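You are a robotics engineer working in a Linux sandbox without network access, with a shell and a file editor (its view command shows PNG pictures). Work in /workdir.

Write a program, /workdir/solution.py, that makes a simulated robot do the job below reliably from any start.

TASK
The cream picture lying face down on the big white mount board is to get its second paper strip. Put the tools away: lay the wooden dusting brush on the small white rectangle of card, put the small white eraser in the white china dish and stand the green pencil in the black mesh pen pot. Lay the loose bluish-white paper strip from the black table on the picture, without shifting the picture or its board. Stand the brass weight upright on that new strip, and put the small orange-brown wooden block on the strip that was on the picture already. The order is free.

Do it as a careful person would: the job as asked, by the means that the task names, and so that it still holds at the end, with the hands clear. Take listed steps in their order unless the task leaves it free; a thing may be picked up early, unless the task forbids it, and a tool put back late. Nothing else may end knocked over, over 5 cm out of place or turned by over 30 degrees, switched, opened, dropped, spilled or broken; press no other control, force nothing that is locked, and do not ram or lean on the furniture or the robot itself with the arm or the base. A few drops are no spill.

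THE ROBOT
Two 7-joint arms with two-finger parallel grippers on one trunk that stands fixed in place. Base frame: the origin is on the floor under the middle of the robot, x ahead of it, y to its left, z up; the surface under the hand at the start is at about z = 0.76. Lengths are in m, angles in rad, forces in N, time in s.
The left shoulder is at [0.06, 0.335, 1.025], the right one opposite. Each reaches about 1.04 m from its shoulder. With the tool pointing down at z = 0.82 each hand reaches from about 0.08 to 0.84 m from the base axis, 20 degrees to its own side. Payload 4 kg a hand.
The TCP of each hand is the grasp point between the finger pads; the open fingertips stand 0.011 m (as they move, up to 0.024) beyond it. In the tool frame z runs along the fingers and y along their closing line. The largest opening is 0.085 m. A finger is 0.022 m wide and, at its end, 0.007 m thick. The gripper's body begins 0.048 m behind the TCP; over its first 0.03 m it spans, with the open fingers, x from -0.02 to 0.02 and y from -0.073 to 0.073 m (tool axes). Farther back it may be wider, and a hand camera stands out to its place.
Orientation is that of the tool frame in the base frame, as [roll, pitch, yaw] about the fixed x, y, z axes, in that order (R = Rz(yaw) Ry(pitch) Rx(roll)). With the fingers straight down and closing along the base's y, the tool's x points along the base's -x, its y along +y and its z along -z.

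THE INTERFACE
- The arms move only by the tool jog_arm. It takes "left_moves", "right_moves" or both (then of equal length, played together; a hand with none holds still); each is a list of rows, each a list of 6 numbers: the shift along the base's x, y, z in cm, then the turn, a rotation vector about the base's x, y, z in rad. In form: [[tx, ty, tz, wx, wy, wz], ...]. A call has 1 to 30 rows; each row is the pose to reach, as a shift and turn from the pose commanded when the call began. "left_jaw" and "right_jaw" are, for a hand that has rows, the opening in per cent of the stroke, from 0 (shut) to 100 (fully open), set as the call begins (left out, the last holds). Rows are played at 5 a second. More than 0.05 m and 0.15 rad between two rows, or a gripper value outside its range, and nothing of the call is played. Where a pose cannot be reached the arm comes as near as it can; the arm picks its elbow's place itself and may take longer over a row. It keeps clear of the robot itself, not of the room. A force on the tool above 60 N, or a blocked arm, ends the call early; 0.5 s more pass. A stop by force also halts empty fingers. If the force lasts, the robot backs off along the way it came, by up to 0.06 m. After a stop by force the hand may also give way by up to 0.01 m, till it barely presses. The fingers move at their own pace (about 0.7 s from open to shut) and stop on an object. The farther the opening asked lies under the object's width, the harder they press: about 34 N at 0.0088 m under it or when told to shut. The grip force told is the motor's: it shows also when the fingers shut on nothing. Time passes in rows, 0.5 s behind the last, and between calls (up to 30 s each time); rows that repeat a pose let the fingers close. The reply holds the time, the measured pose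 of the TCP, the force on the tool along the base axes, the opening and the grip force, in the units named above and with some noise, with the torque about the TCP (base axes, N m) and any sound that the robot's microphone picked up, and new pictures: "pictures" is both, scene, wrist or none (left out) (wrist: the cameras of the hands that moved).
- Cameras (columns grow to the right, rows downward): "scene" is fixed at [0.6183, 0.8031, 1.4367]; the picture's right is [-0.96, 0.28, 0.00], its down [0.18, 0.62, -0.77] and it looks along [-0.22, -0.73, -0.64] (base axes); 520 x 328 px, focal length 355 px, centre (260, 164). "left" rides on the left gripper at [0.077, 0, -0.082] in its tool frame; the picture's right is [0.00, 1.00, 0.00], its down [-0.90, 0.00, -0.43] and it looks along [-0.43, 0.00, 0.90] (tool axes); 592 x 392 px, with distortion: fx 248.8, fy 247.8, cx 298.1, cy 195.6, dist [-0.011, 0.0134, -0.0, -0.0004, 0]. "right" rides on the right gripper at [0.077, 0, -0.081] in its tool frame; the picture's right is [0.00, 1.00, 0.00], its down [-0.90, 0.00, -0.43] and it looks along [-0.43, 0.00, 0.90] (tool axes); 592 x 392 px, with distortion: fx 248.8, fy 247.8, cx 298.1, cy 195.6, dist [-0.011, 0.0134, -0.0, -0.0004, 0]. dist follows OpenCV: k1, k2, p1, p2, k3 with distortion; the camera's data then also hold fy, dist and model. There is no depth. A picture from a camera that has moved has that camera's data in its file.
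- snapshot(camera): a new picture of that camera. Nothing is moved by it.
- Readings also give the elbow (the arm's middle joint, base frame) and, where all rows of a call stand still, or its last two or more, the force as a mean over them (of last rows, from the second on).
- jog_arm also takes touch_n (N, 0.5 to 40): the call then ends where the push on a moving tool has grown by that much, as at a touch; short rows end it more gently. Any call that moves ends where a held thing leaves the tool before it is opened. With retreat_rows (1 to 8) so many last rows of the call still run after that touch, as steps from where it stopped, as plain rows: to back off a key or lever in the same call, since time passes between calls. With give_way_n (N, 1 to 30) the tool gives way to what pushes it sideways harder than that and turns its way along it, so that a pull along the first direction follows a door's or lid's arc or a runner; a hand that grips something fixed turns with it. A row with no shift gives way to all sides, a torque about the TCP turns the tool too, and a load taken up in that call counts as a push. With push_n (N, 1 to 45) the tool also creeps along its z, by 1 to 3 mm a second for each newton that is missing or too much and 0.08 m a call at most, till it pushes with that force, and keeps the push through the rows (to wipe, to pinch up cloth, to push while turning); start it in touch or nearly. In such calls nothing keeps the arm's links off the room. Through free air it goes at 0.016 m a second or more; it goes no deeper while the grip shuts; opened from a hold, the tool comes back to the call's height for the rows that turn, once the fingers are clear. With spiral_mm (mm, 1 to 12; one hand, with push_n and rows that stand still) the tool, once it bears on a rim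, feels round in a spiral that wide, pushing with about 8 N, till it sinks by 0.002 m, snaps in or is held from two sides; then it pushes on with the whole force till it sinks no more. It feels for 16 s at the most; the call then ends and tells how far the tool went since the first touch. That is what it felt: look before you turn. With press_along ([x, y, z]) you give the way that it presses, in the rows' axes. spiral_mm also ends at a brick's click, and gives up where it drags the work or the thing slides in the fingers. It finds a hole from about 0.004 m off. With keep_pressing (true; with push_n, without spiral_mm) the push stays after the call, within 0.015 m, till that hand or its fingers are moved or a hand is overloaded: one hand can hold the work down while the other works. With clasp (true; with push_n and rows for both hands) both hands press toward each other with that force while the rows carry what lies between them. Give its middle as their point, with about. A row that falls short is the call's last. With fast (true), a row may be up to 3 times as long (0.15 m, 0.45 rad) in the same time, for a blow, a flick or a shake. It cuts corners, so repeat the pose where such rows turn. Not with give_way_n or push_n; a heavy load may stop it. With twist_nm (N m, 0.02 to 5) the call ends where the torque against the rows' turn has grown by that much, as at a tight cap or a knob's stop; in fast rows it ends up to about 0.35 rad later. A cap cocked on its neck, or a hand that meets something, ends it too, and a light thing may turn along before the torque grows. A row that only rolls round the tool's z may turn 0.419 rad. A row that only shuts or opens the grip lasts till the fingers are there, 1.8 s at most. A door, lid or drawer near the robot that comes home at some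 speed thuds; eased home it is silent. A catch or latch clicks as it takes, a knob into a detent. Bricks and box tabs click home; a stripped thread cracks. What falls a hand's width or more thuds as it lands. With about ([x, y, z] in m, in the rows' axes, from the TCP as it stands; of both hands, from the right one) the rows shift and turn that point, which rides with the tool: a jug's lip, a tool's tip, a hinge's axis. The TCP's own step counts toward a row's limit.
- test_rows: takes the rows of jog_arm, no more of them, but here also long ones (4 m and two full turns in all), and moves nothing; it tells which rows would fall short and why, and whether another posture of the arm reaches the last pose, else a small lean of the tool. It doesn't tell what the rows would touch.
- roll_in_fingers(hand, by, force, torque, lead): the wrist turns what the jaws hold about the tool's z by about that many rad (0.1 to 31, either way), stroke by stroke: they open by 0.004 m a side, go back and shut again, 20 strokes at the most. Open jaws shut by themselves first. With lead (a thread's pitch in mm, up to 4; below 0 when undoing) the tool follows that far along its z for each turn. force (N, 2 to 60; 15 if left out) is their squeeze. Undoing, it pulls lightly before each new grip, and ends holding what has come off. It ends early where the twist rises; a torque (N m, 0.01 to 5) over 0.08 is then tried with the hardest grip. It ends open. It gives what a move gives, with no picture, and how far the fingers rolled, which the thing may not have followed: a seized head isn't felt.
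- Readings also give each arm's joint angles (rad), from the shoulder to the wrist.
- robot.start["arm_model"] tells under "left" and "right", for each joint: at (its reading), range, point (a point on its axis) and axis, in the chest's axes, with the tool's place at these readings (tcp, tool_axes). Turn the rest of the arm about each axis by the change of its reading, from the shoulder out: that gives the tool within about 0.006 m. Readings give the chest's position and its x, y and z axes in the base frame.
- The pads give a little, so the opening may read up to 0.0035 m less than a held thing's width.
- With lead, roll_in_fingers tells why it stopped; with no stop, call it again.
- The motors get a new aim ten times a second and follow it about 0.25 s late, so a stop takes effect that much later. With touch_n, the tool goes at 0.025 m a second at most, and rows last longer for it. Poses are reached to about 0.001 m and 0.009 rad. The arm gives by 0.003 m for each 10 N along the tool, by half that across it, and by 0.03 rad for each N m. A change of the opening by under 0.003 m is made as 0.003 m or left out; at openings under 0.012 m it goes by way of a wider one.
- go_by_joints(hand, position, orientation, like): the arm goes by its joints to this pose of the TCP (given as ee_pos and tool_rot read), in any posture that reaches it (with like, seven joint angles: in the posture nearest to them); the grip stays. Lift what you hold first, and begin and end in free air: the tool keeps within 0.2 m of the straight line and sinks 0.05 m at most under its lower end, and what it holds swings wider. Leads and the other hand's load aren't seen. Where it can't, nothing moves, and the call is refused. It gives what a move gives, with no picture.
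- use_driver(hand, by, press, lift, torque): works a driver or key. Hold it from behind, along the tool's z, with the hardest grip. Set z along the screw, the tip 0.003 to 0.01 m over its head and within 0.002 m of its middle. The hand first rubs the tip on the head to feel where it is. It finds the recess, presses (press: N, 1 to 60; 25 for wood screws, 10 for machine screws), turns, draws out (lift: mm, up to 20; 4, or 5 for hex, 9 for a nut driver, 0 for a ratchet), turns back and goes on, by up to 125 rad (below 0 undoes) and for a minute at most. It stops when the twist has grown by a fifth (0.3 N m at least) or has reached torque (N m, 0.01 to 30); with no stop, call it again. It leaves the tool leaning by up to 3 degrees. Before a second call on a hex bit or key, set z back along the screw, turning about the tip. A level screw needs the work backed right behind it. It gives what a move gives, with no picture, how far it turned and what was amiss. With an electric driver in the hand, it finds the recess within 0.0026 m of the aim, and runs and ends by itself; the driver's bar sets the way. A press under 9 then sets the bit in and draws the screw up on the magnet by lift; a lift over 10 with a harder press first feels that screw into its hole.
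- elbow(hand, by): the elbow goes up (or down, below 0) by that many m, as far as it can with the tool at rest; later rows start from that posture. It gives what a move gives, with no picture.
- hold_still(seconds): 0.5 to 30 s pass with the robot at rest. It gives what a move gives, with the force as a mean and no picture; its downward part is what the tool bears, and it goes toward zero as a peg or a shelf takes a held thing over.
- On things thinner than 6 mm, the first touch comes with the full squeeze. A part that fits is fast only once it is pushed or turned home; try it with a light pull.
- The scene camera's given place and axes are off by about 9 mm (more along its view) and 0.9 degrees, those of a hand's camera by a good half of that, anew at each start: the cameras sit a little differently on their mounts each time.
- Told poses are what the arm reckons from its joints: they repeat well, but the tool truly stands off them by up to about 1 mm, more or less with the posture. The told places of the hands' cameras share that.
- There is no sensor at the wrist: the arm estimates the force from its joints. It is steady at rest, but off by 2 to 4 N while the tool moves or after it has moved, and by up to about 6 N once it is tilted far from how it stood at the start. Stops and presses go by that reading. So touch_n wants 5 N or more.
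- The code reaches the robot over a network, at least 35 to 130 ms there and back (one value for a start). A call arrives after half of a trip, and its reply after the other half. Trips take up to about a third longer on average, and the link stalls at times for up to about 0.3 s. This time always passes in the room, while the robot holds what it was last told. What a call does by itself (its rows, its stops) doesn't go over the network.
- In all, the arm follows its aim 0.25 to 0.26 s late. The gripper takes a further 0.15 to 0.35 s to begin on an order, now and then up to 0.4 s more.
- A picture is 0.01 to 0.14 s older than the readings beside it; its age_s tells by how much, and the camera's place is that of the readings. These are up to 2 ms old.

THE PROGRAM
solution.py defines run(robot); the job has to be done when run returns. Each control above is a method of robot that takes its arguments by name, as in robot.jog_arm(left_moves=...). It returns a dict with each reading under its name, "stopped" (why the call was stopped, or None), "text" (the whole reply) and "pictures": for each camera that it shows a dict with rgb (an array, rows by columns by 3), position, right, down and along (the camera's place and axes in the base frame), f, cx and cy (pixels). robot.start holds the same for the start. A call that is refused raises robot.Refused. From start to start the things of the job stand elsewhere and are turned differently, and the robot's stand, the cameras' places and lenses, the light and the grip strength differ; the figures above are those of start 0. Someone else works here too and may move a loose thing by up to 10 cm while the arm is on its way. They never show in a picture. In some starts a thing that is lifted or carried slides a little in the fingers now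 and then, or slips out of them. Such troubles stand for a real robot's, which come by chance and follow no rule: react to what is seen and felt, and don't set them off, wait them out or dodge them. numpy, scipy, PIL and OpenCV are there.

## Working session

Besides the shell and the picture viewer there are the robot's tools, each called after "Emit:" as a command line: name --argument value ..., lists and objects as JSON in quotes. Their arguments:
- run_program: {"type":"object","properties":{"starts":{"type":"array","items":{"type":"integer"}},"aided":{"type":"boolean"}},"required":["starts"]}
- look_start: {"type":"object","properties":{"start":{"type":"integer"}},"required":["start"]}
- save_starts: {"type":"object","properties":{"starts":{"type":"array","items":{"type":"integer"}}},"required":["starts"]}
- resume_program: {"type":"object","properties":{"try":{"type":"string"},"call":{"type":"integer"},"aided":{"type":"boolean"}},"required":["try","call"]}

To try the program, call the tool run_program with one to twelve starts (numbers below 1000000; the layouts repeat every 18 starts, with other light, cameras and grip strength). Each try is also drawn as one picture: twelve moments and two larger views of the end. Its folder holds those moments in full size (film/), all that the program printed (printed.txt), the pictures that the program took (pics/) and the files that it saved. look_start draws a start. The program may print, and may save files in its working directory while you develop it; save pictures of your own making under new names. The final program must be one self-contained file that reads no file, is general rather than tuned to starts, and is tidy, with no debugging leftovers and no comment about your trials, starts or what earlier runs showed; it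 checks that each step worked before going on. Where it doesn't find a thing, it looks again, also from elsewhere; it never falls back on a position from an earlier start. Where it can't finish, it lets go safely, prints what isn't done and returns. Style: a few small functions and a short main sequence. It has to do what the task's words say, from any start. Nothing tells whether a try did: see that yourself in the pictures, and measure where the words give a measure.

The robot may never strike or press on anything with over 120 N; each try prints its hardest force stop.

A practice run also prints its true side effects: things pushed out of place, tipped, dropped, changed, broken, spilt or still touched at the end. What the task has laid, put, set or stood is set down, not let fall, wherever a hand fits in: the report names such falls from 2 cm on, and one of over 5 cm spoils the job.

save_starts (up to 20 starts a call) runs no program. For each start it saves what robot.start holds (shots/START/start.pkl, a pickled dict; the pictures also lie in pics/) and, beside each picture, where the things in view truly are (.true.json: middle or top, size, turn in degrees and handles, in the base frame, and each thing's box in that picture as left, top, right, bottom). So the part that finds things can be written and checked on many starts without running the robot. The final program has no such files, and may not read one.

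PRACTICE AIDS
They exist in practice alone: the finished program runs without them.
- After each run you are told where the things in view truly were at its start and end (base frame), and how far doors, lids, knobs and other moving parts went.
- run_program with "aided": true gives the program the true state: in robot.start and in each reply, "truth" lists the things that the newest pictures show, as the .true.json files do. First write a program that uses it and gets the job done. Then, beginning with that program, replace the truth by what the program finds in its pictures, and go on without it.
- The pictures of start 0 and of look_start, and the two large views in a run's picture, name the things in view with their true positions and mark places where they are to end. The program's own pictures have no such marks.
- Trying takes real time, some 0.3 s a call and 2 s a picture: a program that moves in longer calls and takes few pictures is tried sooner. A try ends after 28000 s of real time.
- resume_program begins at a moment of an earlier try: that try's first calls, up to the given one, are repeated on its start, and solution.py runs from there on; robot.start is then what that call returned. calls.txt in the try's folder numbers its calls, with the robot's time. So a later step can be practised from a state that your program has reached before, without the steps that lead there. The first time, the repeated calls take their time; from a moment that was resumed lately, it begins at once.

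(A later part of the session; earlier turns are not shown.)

```bash
cd /workdir && cat src/d_jobs.py; cat src/x_dev.py
```

```text
# ---------------------------------------------------------------- taking and setting down

@dataclass
class Hold:
    """A place to take a thing: how far along it, how wide it is there, and the fingertips' height."""
    along: float
    width: float
    tips: float
    cost: float = 0.0

    @property
    def opening(self):
        return self.width + 0.02

    def grips(self, kind, tilt):
        """Costs and tool poses in the thing's frame: for taking it with a sideways tilt, and once it is held."""
        tilted = Pose(UP * abs(tilt) * 0.008, turn([tilt, 0, 0]))
        for yaw, pitch in product(np.arange(0, 6.28, np.pi if kind.period else np.pi / 8), np.arange(-6, 7) * 0.13):
            rot = attitude(yaw, pitch)
            tips = [self.along, 0, self.tips + 0.011 * abs(np.sin(pitch)) + 0.004 * np.cos(pitch)]
            grip = Pose(tips - rot[:, 2] * (finger_reach(self.width) - 0.004), rot)
            yield self.cost + abs(pitch) + pitch ** 2, tilted @ grip, grip


@dataclass
class Job:
    """A thing, its home, how it shows there, and how far from the home's middle its ends may lie."""
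    words: str
    do: Callable
    thing: Kind
    home: Kind
    placed: Kind
    slack: tuple
    holds: tuple = ()
    rests: Callable = None


class Plan(NamedTuple):
    cost: float
    arm: Arm = None
    pick: Pose = None
    grip: Pose = None
    hold: Hold = None
    rest: Pose = None


def strain(bench, arm, pose, opening, *ignored):
    """How awkward a pose is; infinite where it is out of reach or the hand would touch something."""
    if not (arm.reaches(*pose) and arm.reaches(*pose.raised(0.03))):
        return np.inf
    gap = bench.clearance(pose.place(hand_points(opening)), *ignored).min()
    wrist = pose.pos - arm.hand * pose.rot[:, 2]
    crossing = ramp(-arm.side * wrist[1], -0.3, 0.7)
    return 0.004 / gap + 0.06 * abs(arm.split(*pose)[1]) + crossing if gap > 0.002 else np.inf


def choose(bench, job, whim):
    """The easiest pairing of arm, grip and resting place; whim varies the choice where it keeps failing."""
    thing, home = bench.frame(job.thing), bench.frame(job.home)
    ignored = [job.thing, DISH] if job.home is DISH else [job.thing]
    best = Plan(np.inf)
    for tilt in (0, 0.08, -0.08, 0.16, -0.16) if job.thing.period else (0,):
        plans = [Plan(cost + whim * np.random.rand() + strain(bench, arm, thing @ pick, hold.opening, job.thing),
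                      arm, pick, grip, hold)
                 for arm, hold in product(bench.arms, job.holds) for cost, pick, grip in hold.grips(job.thing, tilt)]
        for plan in sorted(plans, key=lambda plan: plan.cost):
            for cost, rest in job.rests(plan.hold):
                if plan.cost + cost < best.cost:
                    cost += plan.cost + strain(bench, plan.arm, home @ rest @ plan.grip, plan.hold.opening, *ignored)
                    best = plan._replace(cost=cost, rest=rest) if cost < best.cost else best
        if best.arm:
            return best
    raise Setback(f"no hand can take the {job.thing.name} to the {job.home.name}")


def approach(bench, kind, plan, opening):
    """Bring the fingers just above a thing, looking from ever closer; gives the pose to take it at."""
    def sighted():
        view = bench.view(plan.arm)
        true_to_fingers(view)
        moved = 0 if kind is NEW_STRIP else bench.locate(view, kind)
        if moved is None or moved > 0.015:
            raise Setback(f"the {kind.name} is not where it was")
        return bench.frame(kind) @ plan.pick

    bench.travel(plan.arm, bench.frame(kind) @ plan.pick)
    plan.arm.move(*map(sighted().raised, (0.11, 0.06)), step=0.025, opening=max(opening, 0.05))
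    pose = sighted()
    plan.arm.move(pose.raised(0.05), opening=opening)
    return pose


def take(bench, kind, plan):
    arm = plan.arm
    pose = approach(bench, kind, plan, plan.hold.opening)
    arm.move(pose, step=0.005, touch_n=8)
    if np.linalg.norm(arm.pos - pose.pos) > 0.003:
        raise Setback(f"the fingers did not get down to the {kind.name}")
    arm.grip(0)
    if not arm.holds(plan.hold.width):
        arm.grip(plan.hold.opening)
        raise Setback(f"the fingers did not close on the {kind.name}")
    body = lattice(np.multiply([(-0.5, -0.5, 0), (0.5, 0.5, 1)], kind.size))
    arm.load = [(body - plan.grip.pos) @ plan.grip.rot]
    return pose


def carry(bench, kind, plan, goal):
    """Take the load to above the goal, no higher than what stands in the way demands; False if that fails."""
    arm = plan.arm
    points = np.concatenate([hand_points(plan.hold.width), *arm.load])

    def headroom(pose):
        for lift in np.arange(0, 0.25, 0.004):
            lifted = Pose(arm.within_reach(*pose.raised(lift)), pose.rot).place(points)
            if lifted[:, 2].min() > TABLE_Z + 0.022 and bench.clearance(lifted, kind).min() > 0.01:
                break
        return lift

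    way = [arm.pose] + arm.path([goal], 0.02)
    lifts = ndimage.maximum_filter1d([headroom(pose) for pose in way], 5)
    return arm.move(*map(Pose.raised, way, lifts), step=0.022) and arm.holds(plan.hold.width)


def lower(plan, goal):
    """Bring the load down until it all but rests, without pressing on what it comes to lie on; False if that fails."""
    arm = plan.arm
    if np.linalg.norm((arm.pos - goal.pos)[:2]) > 0.002:
        arm.move(goal.raised(arm.pos[2] - goal.pos[2]), step=0.015)
    if arm.move(goal.raised(0.012), step=0.005, touch_n=7):
        arm.move(goal.raised(0.003), step=0.001, touch_n=5)
    return arm.holds(plan.hold.width) and np.linalg.norm(arm.pos - goal.pos) < 0.02


def stayed(bench, arm, kind):
    """Look whether the place that the hand is over has stayed put; the pot shows only to the other hand."""
    if kind is POT:
        arm = bench.other(arm)
        bench.swing(arm, bench.vantage(arm, bench.at[POT].pos, 0.45, (1.0, 1.1, 1.2)))
    return (bench.locate(bench.view(arm), kind) or 0) < 0.012


def deliver(bench, job, plan):
    """Bring the load down at its home, following the home if that is moved."""
    def goal():
        return bench.frame(job.home) @ plan.rest @ plan.grip

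    for _ in range(4):
        if not carry(bench, job.thing, plan, goal()):
            break
        if stayed(bench, plan.arm, job.home):
            if not lower(plan, goal()):
                break
            if job.home is not POT or stayed(bench, plan.arm, POT):
                return
    raise Setback(f"the {job.thing.name} did not get to the {job.home.name}")


def transfer(bench, job, whim):
    """Take a thing to its home; where that goes wrong, set it back before letting go."""
    plan = choose(bench, job, whim)
    arm, origin = plan.arm, take(bench, job.thing, plan)
    try:
        deliver(bench, job, plan)
        body = bench.frame(job.home) @ plan.rest
        bench.at[job.placed] = Sighting(on_table(body.pos), bearing(body.rot[:, 0]))
    except Setback:
        if arm.holds(plan.hold.width) and carry(bench, job.thing, plan, origin):
            lower(plan, origin)
        bench.at[job.thing].pos = on_table(arm.pose.place(arm.load[0].mean(0)))
        raise
    finally:
        arm.load = []
        arm.grip(plan.hold.width + 0.014)
        arm.move(arm.pose.raised(0.03), step=0.012)


# ---------------------------------------------------------------- the paper strip

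def end_is_free(bench, strip, target):
    """Whether the fingers can get at the end of the strip that points to the target without touching the board."""
    end = strip.at(np.copysign(STRIP.size[0] / 2, strip.offset(target.pos)[0]))
    return BOARD.outside(bench.at[BOARD], end) > 0.02


def gather(arm, pose, span):
    """Push the strip's end up into an arch of that span; narrowing it only as the fingertips rise avoids a crease."""
    if arm.move(pose.raised(0.008), step=0.005, touch_n=8):
        arm.move(pose.raised(-0.008), step=0.002, touch_n=5)
    if abs(arm.pos[2] - pose.pos[2]) > 0.005:
        raise Setback("the fingers did not get down to the strip")
    arm.jog([[0] * 6] * 2, push_n=8)
    arm.jog([[0] * 6] * 6, 0.064, push_n=8)
    table = arm.pos[2] - finger_reach(arm.opening)
    arm.jog([[0, 0, 0.25, 0, 0, 0], [0, 0, 0.5, 0, 0, 0]])
    for height, opening in ((0.001, 0.057), (0.004, span)):
        arm.move(arm.pose.raised(table + height + finger_reach(opening) - arm.pos[2]), step=0.002)
        arm.grip(opening)


def draw(bench, kind, goal, whim):
    """Draw the strip by its leading end, taken on the bare table, to the goal; gives where it was let go."""
    strip = bench.at[kind]
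    if not end_is_free(bench, strip, goal):
        raise Setback("the strip cannot be taken without shifting the picture")
    way, yaw = np.sign(strip.offset(goal.pos)[0]), strip.yaw + wrap(goal.yaw - strip.yaw, np.pi)
    lead, span = way * (STRIP.size[0] / 2 - 0.0435 - 0.004 * whim), 0.045 if whim else 0.05
    end = Pose(goal.pos, turn(UP * yaw))
    grips = [Pose(np.array([lead, 0, finger_reach(STROKE)]), turn([0, 0.01 * way, 0]) @ attitude(side * np.pi / 2))
             for side in (1, -1)]
    plan = min((Plan(whim * np.random.rand() + strain(bench, arm, bench.frame(kind) @ grip, STROKE)
                     + strain(bench, arm, end @ grip, STROKE), arm, grip)
                for arm, grip in product(bench.arms, grips)), key=lambda plan: plan.cost)
    if plan.cost == np.inf:
        raise Setback("no hand can draw the strip to its place")
    arm, start = plan.arm, approach(bench, kind, plan, STROKE)
    end = (end @ plan.pick).raised(finger_reach(span) - finger_reach(STROKE))
    gather(arm, start, span)
    if arm.move(arm.pose.raised(0.012), step=0.004) and arm.move(end.raised(0.022), step=0.012):
        arm.move(end.raised(0.009), step=0.004)
    arm.grip(STROKE)
    arm.move(arm.pose.raised(0.04), step=0.01)
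    return Sighting(on_table(arm.pos) - lead * heading(yaw), yaw)


def lay_strip(bench, job, whim):
    """Draw the strip to beside the first one; if it has been left half way, draw it back onto the table instead."""
    board, first = bench.at[BOARD], bench.at[OLD_STRIP]
    along, across, _ = first.offset(board.pos)
    goal = Sighting(first.at(along, np.copysign(0.072, across)), first.yaw)
    kind = NEW_STRIP if NEW_STRIP in bench.at else STRIP
    strip = bench.at[kind]
    if not end_is_free(bench, strip, goal):
        ahead, apart = strip.offset(board.pos)[0], (STRIP.size[0] + BOARD.size[0]) / 2 + 0.055
        goal = Sighting(strip.at(ahead - np.copysign(apart, ahead)), strip.yaw)
    bench.at[STRIP], bench.at[NEW_STRIP] = strip, draw(bench, kind, goal, whim)


# ---------------------------------------------------------------- the jobs

def lengthwise(shifts, rolls=(0,)):
    """Costs and poses for lying along a flat thing near its middle; a rolled thing comes down on one edge."""
    return [(3 * (abs(shift) + abs(skew) + abs(roll)),
             Pose(np.array([shift, 0, 0.029 * abs(roll)]), turn(UP * (flip + skew)) @ turn([roll, 0, 0])))
            for shift, roll, skew, flip in product(shifts, rolls, (0, 0.12, -0.12), (0, np.pi))]


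def any_way_round(hold):
    return [(0.0, Pose(np.zeros(3), turn(UP * yaw))) for yaw in np.arange(0, 6.28, np.pi / 12)]


def on_end(hold):
    """Poses for the pencil on the pot's floor, leaning away from the hand."""
    rot = turn([0, -np.copysign(np.pi / 2 - 0.35, hold.along), 0])
    foot = np.array([-np.copysign(PENCIL.size[0] / 2, hold.along), 0, PENCIL.size[2] / 2])
    standing = Pose([-np.copysign(0.015, hold.along), 0, 0.003] - rot @ foot, rot)
    return [(cost, pose @ standing) for cost, pose in any_way_round(hold)]


JOBS = [
    Job("lay the brush on the card", transfer, BRUSH, CARD, BRUSH, (0.085, 0.025),
        (Hold(-0.035, 0.02, 0.002), Hold(0.04, 0.054, 0.002, 0.5)),
        lambda hold: lengthwise([0], np.arange(-4, 5) * 0.1)),
    Job("put the eraser in the dish", transfer, ERASER, DISH, DISHED_ERASER, (0.06, 0.06),
        (Hold(0, 0.017, 0.0035),), any_way_round),
    Job("put the block on the first strip", transfer, BLOCK, OLD_STRIP, BLOCK, (0.13, 0.014),
        (Hold(0, 0.02, 0.004), Hold(-0.02, 0.02, 0.004, 0.3), Hold(0.02, 0.02, 0.004, 0.3)),
        lambda hold: lengthwise([0, 0.05, -0.05])),
    Job("lay the second strip on the picture", lay_strip, STRIP, BOARD, NEW_STRIP, (0.215, 0.07)),
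    Job("stand the weight on the second strip", transfer, WEIGHT, NEW_STRIP, WEIGHT, (0.11, 0.012),
        (Hold(0, 0.05, 0.004), Hold(0, 0.024, 0.024, 1.0)), any_way_round),
    Job("stand the pencil in the pot", transfer, PENCIL, POT, POTTED_PENCIL, (0.06, 0.06),
        (Hold(-0.055, 0.0075, -0.0018), Hold(0.05, 0.0075, -0.0018)), on_end),
]


def is_home(bench, job):
    """Whether both ends of the thing were last seen within its home."""
    if job.placed not in bench.at:
        return False
    half = (job.placed.size[0] - job.placed.size[1]) / 2
    ends = np.array([bench.at[job.placed].at(along) for along in (-half, half)])
    return (np.abs(bench.at[job.home].offset(ends)[:, :2]) < job.slack).all()


def shows_done(bench, job):
    bench.locate(bench.find(job.thing, job.placed), job.home)
    return is_home(bench, job)


def see_through(bench, job):
    """Work at a job until a fresh look shows it done."""
    if is_home(bench, job) and shows_done(bench, job):
        return
    for whim in np.linspace(0, 1, 8) ** 2:
        try:
            job.do(bench, job, whim)
        except Setback as trouble:
            print(f"Trying again to {job.words}: {trouble}.")
            bench.find(job.home)
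        if shows_done(bench, job):
            return
    raise Setback("it went wrong too often")


def work_round(bench):
    """Go through the jobs, leaving out those whose home is not ready; gives those that are not done."""
    undone = []
    for job in JOBS:
        try:
            if any(job.home is earlier.placed for earlier in undone):
                raise Setback(f"the {job.home.name} is not in its place")
            see_through(bench, job)
        except Setback as trouble:
            print(f"Could not {job.words}: {trouble}.")
            undone.append(job)
    return undone


def run(robot):
    bench, undone = Bench(robot), JOBS
    try:
        bench.survey()
        work_round(bench)
        undone = work_round(bench)
        for arm in bench.arms:
            bench.park(arm)
    except Setback as trouble:
        print(f"Stopping: {trouble}.")
    print("Not done: " + "; ".join(job.words for job in undone) + "." if undone else "All done.")


import pickle, time, traceback, builtins
DEV = dict(jobs=None)
LOG = []
TRUTH = {}
VIEWS = []
NAMES = {DISHED_ERASER: 'eraser', POTTED_PENCIL: 'green pencil', BOARD: 'white mount board', CARD: 'mount board offcut', STRIP: 'paper strip', NEW_STRIP: 'paper strip', OLD_STRIP: "picture's paper strip", DISH: 'white china dish', POT: 'pen pot', WEIGHT: 'brass paper weight', BLOCK: 'pine offcut', PENCIL: 'green pencil', ERASER: 'eraser', BRUSH: 'flat dusting brush'}
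NOW = [0.0, 0]
def log(*a):
    LOG.append('%6.1f #%d ' % tuple(NOW) + ' '.join(str(x) for x in a))
def print(*a):
    log('PRINT', *a); builtins.print('%.0f' % NOW[0], *a)
def note_truth(r):
    for t in r.get('truth') or []:
        o = TRUTH.get(t['name'])
        if o and np.linalg.norm(np.subtract(o['centre'], t['centre'])) > 0.0015:
            log('   truth', t['name'], o['centre'], '->', t['centre'], 'yaw', o.get('yaw'), t.get('yaw'), 'tilt', t.get('tilt'), t.get('top_z'))
        if not o or np.linalg.norm(np.subtract(o['centre'], t['centre'])) > 0.0015: TRUTH[t['name']] = t
        LAST[t['name']] = t; FIRST.setdefault(t['name'], t)
LAST = {}
class Logged:
    def __init__(s, robot): s.robot = robot; s.start = robot.start; s.Refused = robot.Refused; note_truth(robot.start)
    def __getattr__(s, name):
        def call(**k):
            NOW[1] += 1
            try: r = getattr(s.robot, name)(**k)
            except s.robot.Refused as e:
                log('REFUSED', name, str(e)[:300]); raise
            NOW[0] = r.get('time', NOW[0])
            if name != 'snapshot':
                h = k.get('hand') or ('left' if 'left_moves' in k else 'right')
                log(name, h[0], len(k.get(h + '_moves', [])), {a: (round(b, 1) if isinstance(b, float) else b) for a, b in k.items() if a in ('touch_n', 'push_n', h + '_jaw')},
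                    np.round(r[h + '_ee_pos'], 4).tolist(), 'w%.4f' % r[h + '_gripper_width'], 'F', np.round(r[h + '_ft_force']).astype(int).tolist(), 'q', np.round(r[h + '_joint angles'], 1).tolist(), (r['stopped'] or '')[:90],
                    *[l[:160] for l in r['text'].split('\n') if 'sound' in l or 'short' in l or 'heard' in l])
            note_truth(r)
            return r
        return call
def mark(bench, arm, tag):
    bench.robot.snapshot(camera='scene'); bench.view(arm)
    t = LAST.get('paper strip'); log('MARK', tag, t and (t['corners'], t['top_z'], t['lies_open']))
def _err(kind, s):
    t = LAST.get(NAMES[kind])
    if not t: return ''
    d = (s.pos - t['centre'])[:2] * 1000
    return 'err %.1f %.1f' % tuple(d)
_view, _locate, _spot, _choose, _run = Bench.view, Bench.locate, Bench.spot, choose, run
def view_(s, arm):
    v = _view(s, arm); VIEWS.append(dict(call=NOW[1], hand=arm.name, pic=v.picture, pos=arm.pos, rot=arm.rot, opening=arm.opening, load=arm.load, mount=arm.mount, at={k.name: (p.pos, p.yaw) for k, p in s.at.items()}, truth=dict(LAST)))
    return v
def locate_(s, view, kind, *a):
    m = _locate(s, view, kind, *a); p = s.at.get(kind) or a[0]
    log('  locate', kind.name, None if m is None else 'moved %.4f score %.2f' % (m, p.score), np.round(p.pos[:2], 4).tolist(), 'yaw %.0f' % np.degrees(p.yaw), _err(kind, p)); return m
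def spot_(s, views, kind):
    ok = _spot(s, views, kind); p = s.at.get(kind)
    log('  spot', kind.name, ok, *(('score %.2f' % p.score, np.round(p.pos[:2], 4).tolist(), _err(kind, p)) if ok else ())); return ok
def choose_(bench, job, whim):
    p = _choose(bench, job, whim); log('PLAN', job.thing.name, p.arm.name, 'cost %.2f' % p.cost, p.hold, 'pitch %.2f' % np.arctan2(p.grip.rot[2, 0], -p.grip.rot[2, 2]), 'tilt %.2f' % p.pick.rot[2, 1]); return p
Bench.view, Bench.locate, Bench.spot, choose = view_, locate_, spot_, choose_
FIRST = {}
def report():
    g = lambda n: np.array(LAST[n]['centre'])
    try:
        shift = lambda n: np.abs(np.subtract(LAST[n].get('own_corners', LAST[n]['centre']), FIRST[n].get('own_corners', FIRST[n]['centre']))).max() * 1e3
        return 'picture %.0f board %.0f old %.0f' % tuple(map(shift, ('watercolour picture', 'white mount board', "picture's paper strip")))
    except Exception as e: return repr(e)
_carry, _move, _draw = carry, Arm.move, draw
DROPS = {}
def carry(bench, kind, plan, goal):
    fr = DROPS.get(kind.name)
    if not fr: return _carry(bench, kind, plan, goal)
    f = fr.pop(0); arm = plan.arm
    def cut(*way, **k):
        _move(arm, *way[:max(int(len(way) * f), 1)], **k); log('INJECT drop', kind.name, f)
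        arm.grip(plan.hold.width + 0.01); arm.grip(0); return False
    arm.move = cut
    try: return _carry(bench, kind, plan, goal)
    finally: del arm.move
def move_(arm, *way, **k):
    if DROPS.get('strip') and 0.04 < arm.opening < 0.06 and not arm.load and k.get('step') == 0.012 and np.linalg.norm(way[0].pos - arm.pos) > 0.3:
        f = DROPS['strip'].pop(0); _move(arm, Pose(arm.pos + (way[0].pos - arm.pos) * f, way[0].rot), **k); log('INJECT drop strip', f); arm.grip(STROKE)
        if f > 0.2: return False
    return _move(arm, *way, **k)
Arm.move = move_
def draw(bench, kind, goal, whim):
    if 'shift' in DROPS:
        dx, dy, dyaw = DROPS.pop('shift'); s = bench.at[STRIP]; old = Sighting(s.pos, s.yaw)
        _draw(bench, kind, Sighting(s.pos + [dx, dy, 0], s.yaw + dyaw), 0); bench.at[STRIP] = old; log('INJECT shift')
    return _draw(bench, kind, goal, whim)
def run(robot):
    key = '%.4f' % robot.start['left_ee_pos'][0]
    DEV.update(DEV.get('by', {}).get(key, {})); DROPS.update(DEV.get('drops', {}))
    if DEV['jobs']: JOBS[:] = [JOBS[i] for i in DEV['jobs']]
    try: _run(Logged(robot))
    except Exception: print(traceback.format_exc())
    finally:
        log('END', report())
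        open('log.txt', 'w').write('\n'.join(LOG) + '\n'); pickle.dump(VIEWS, open('views.pkl', 'wb'))
```

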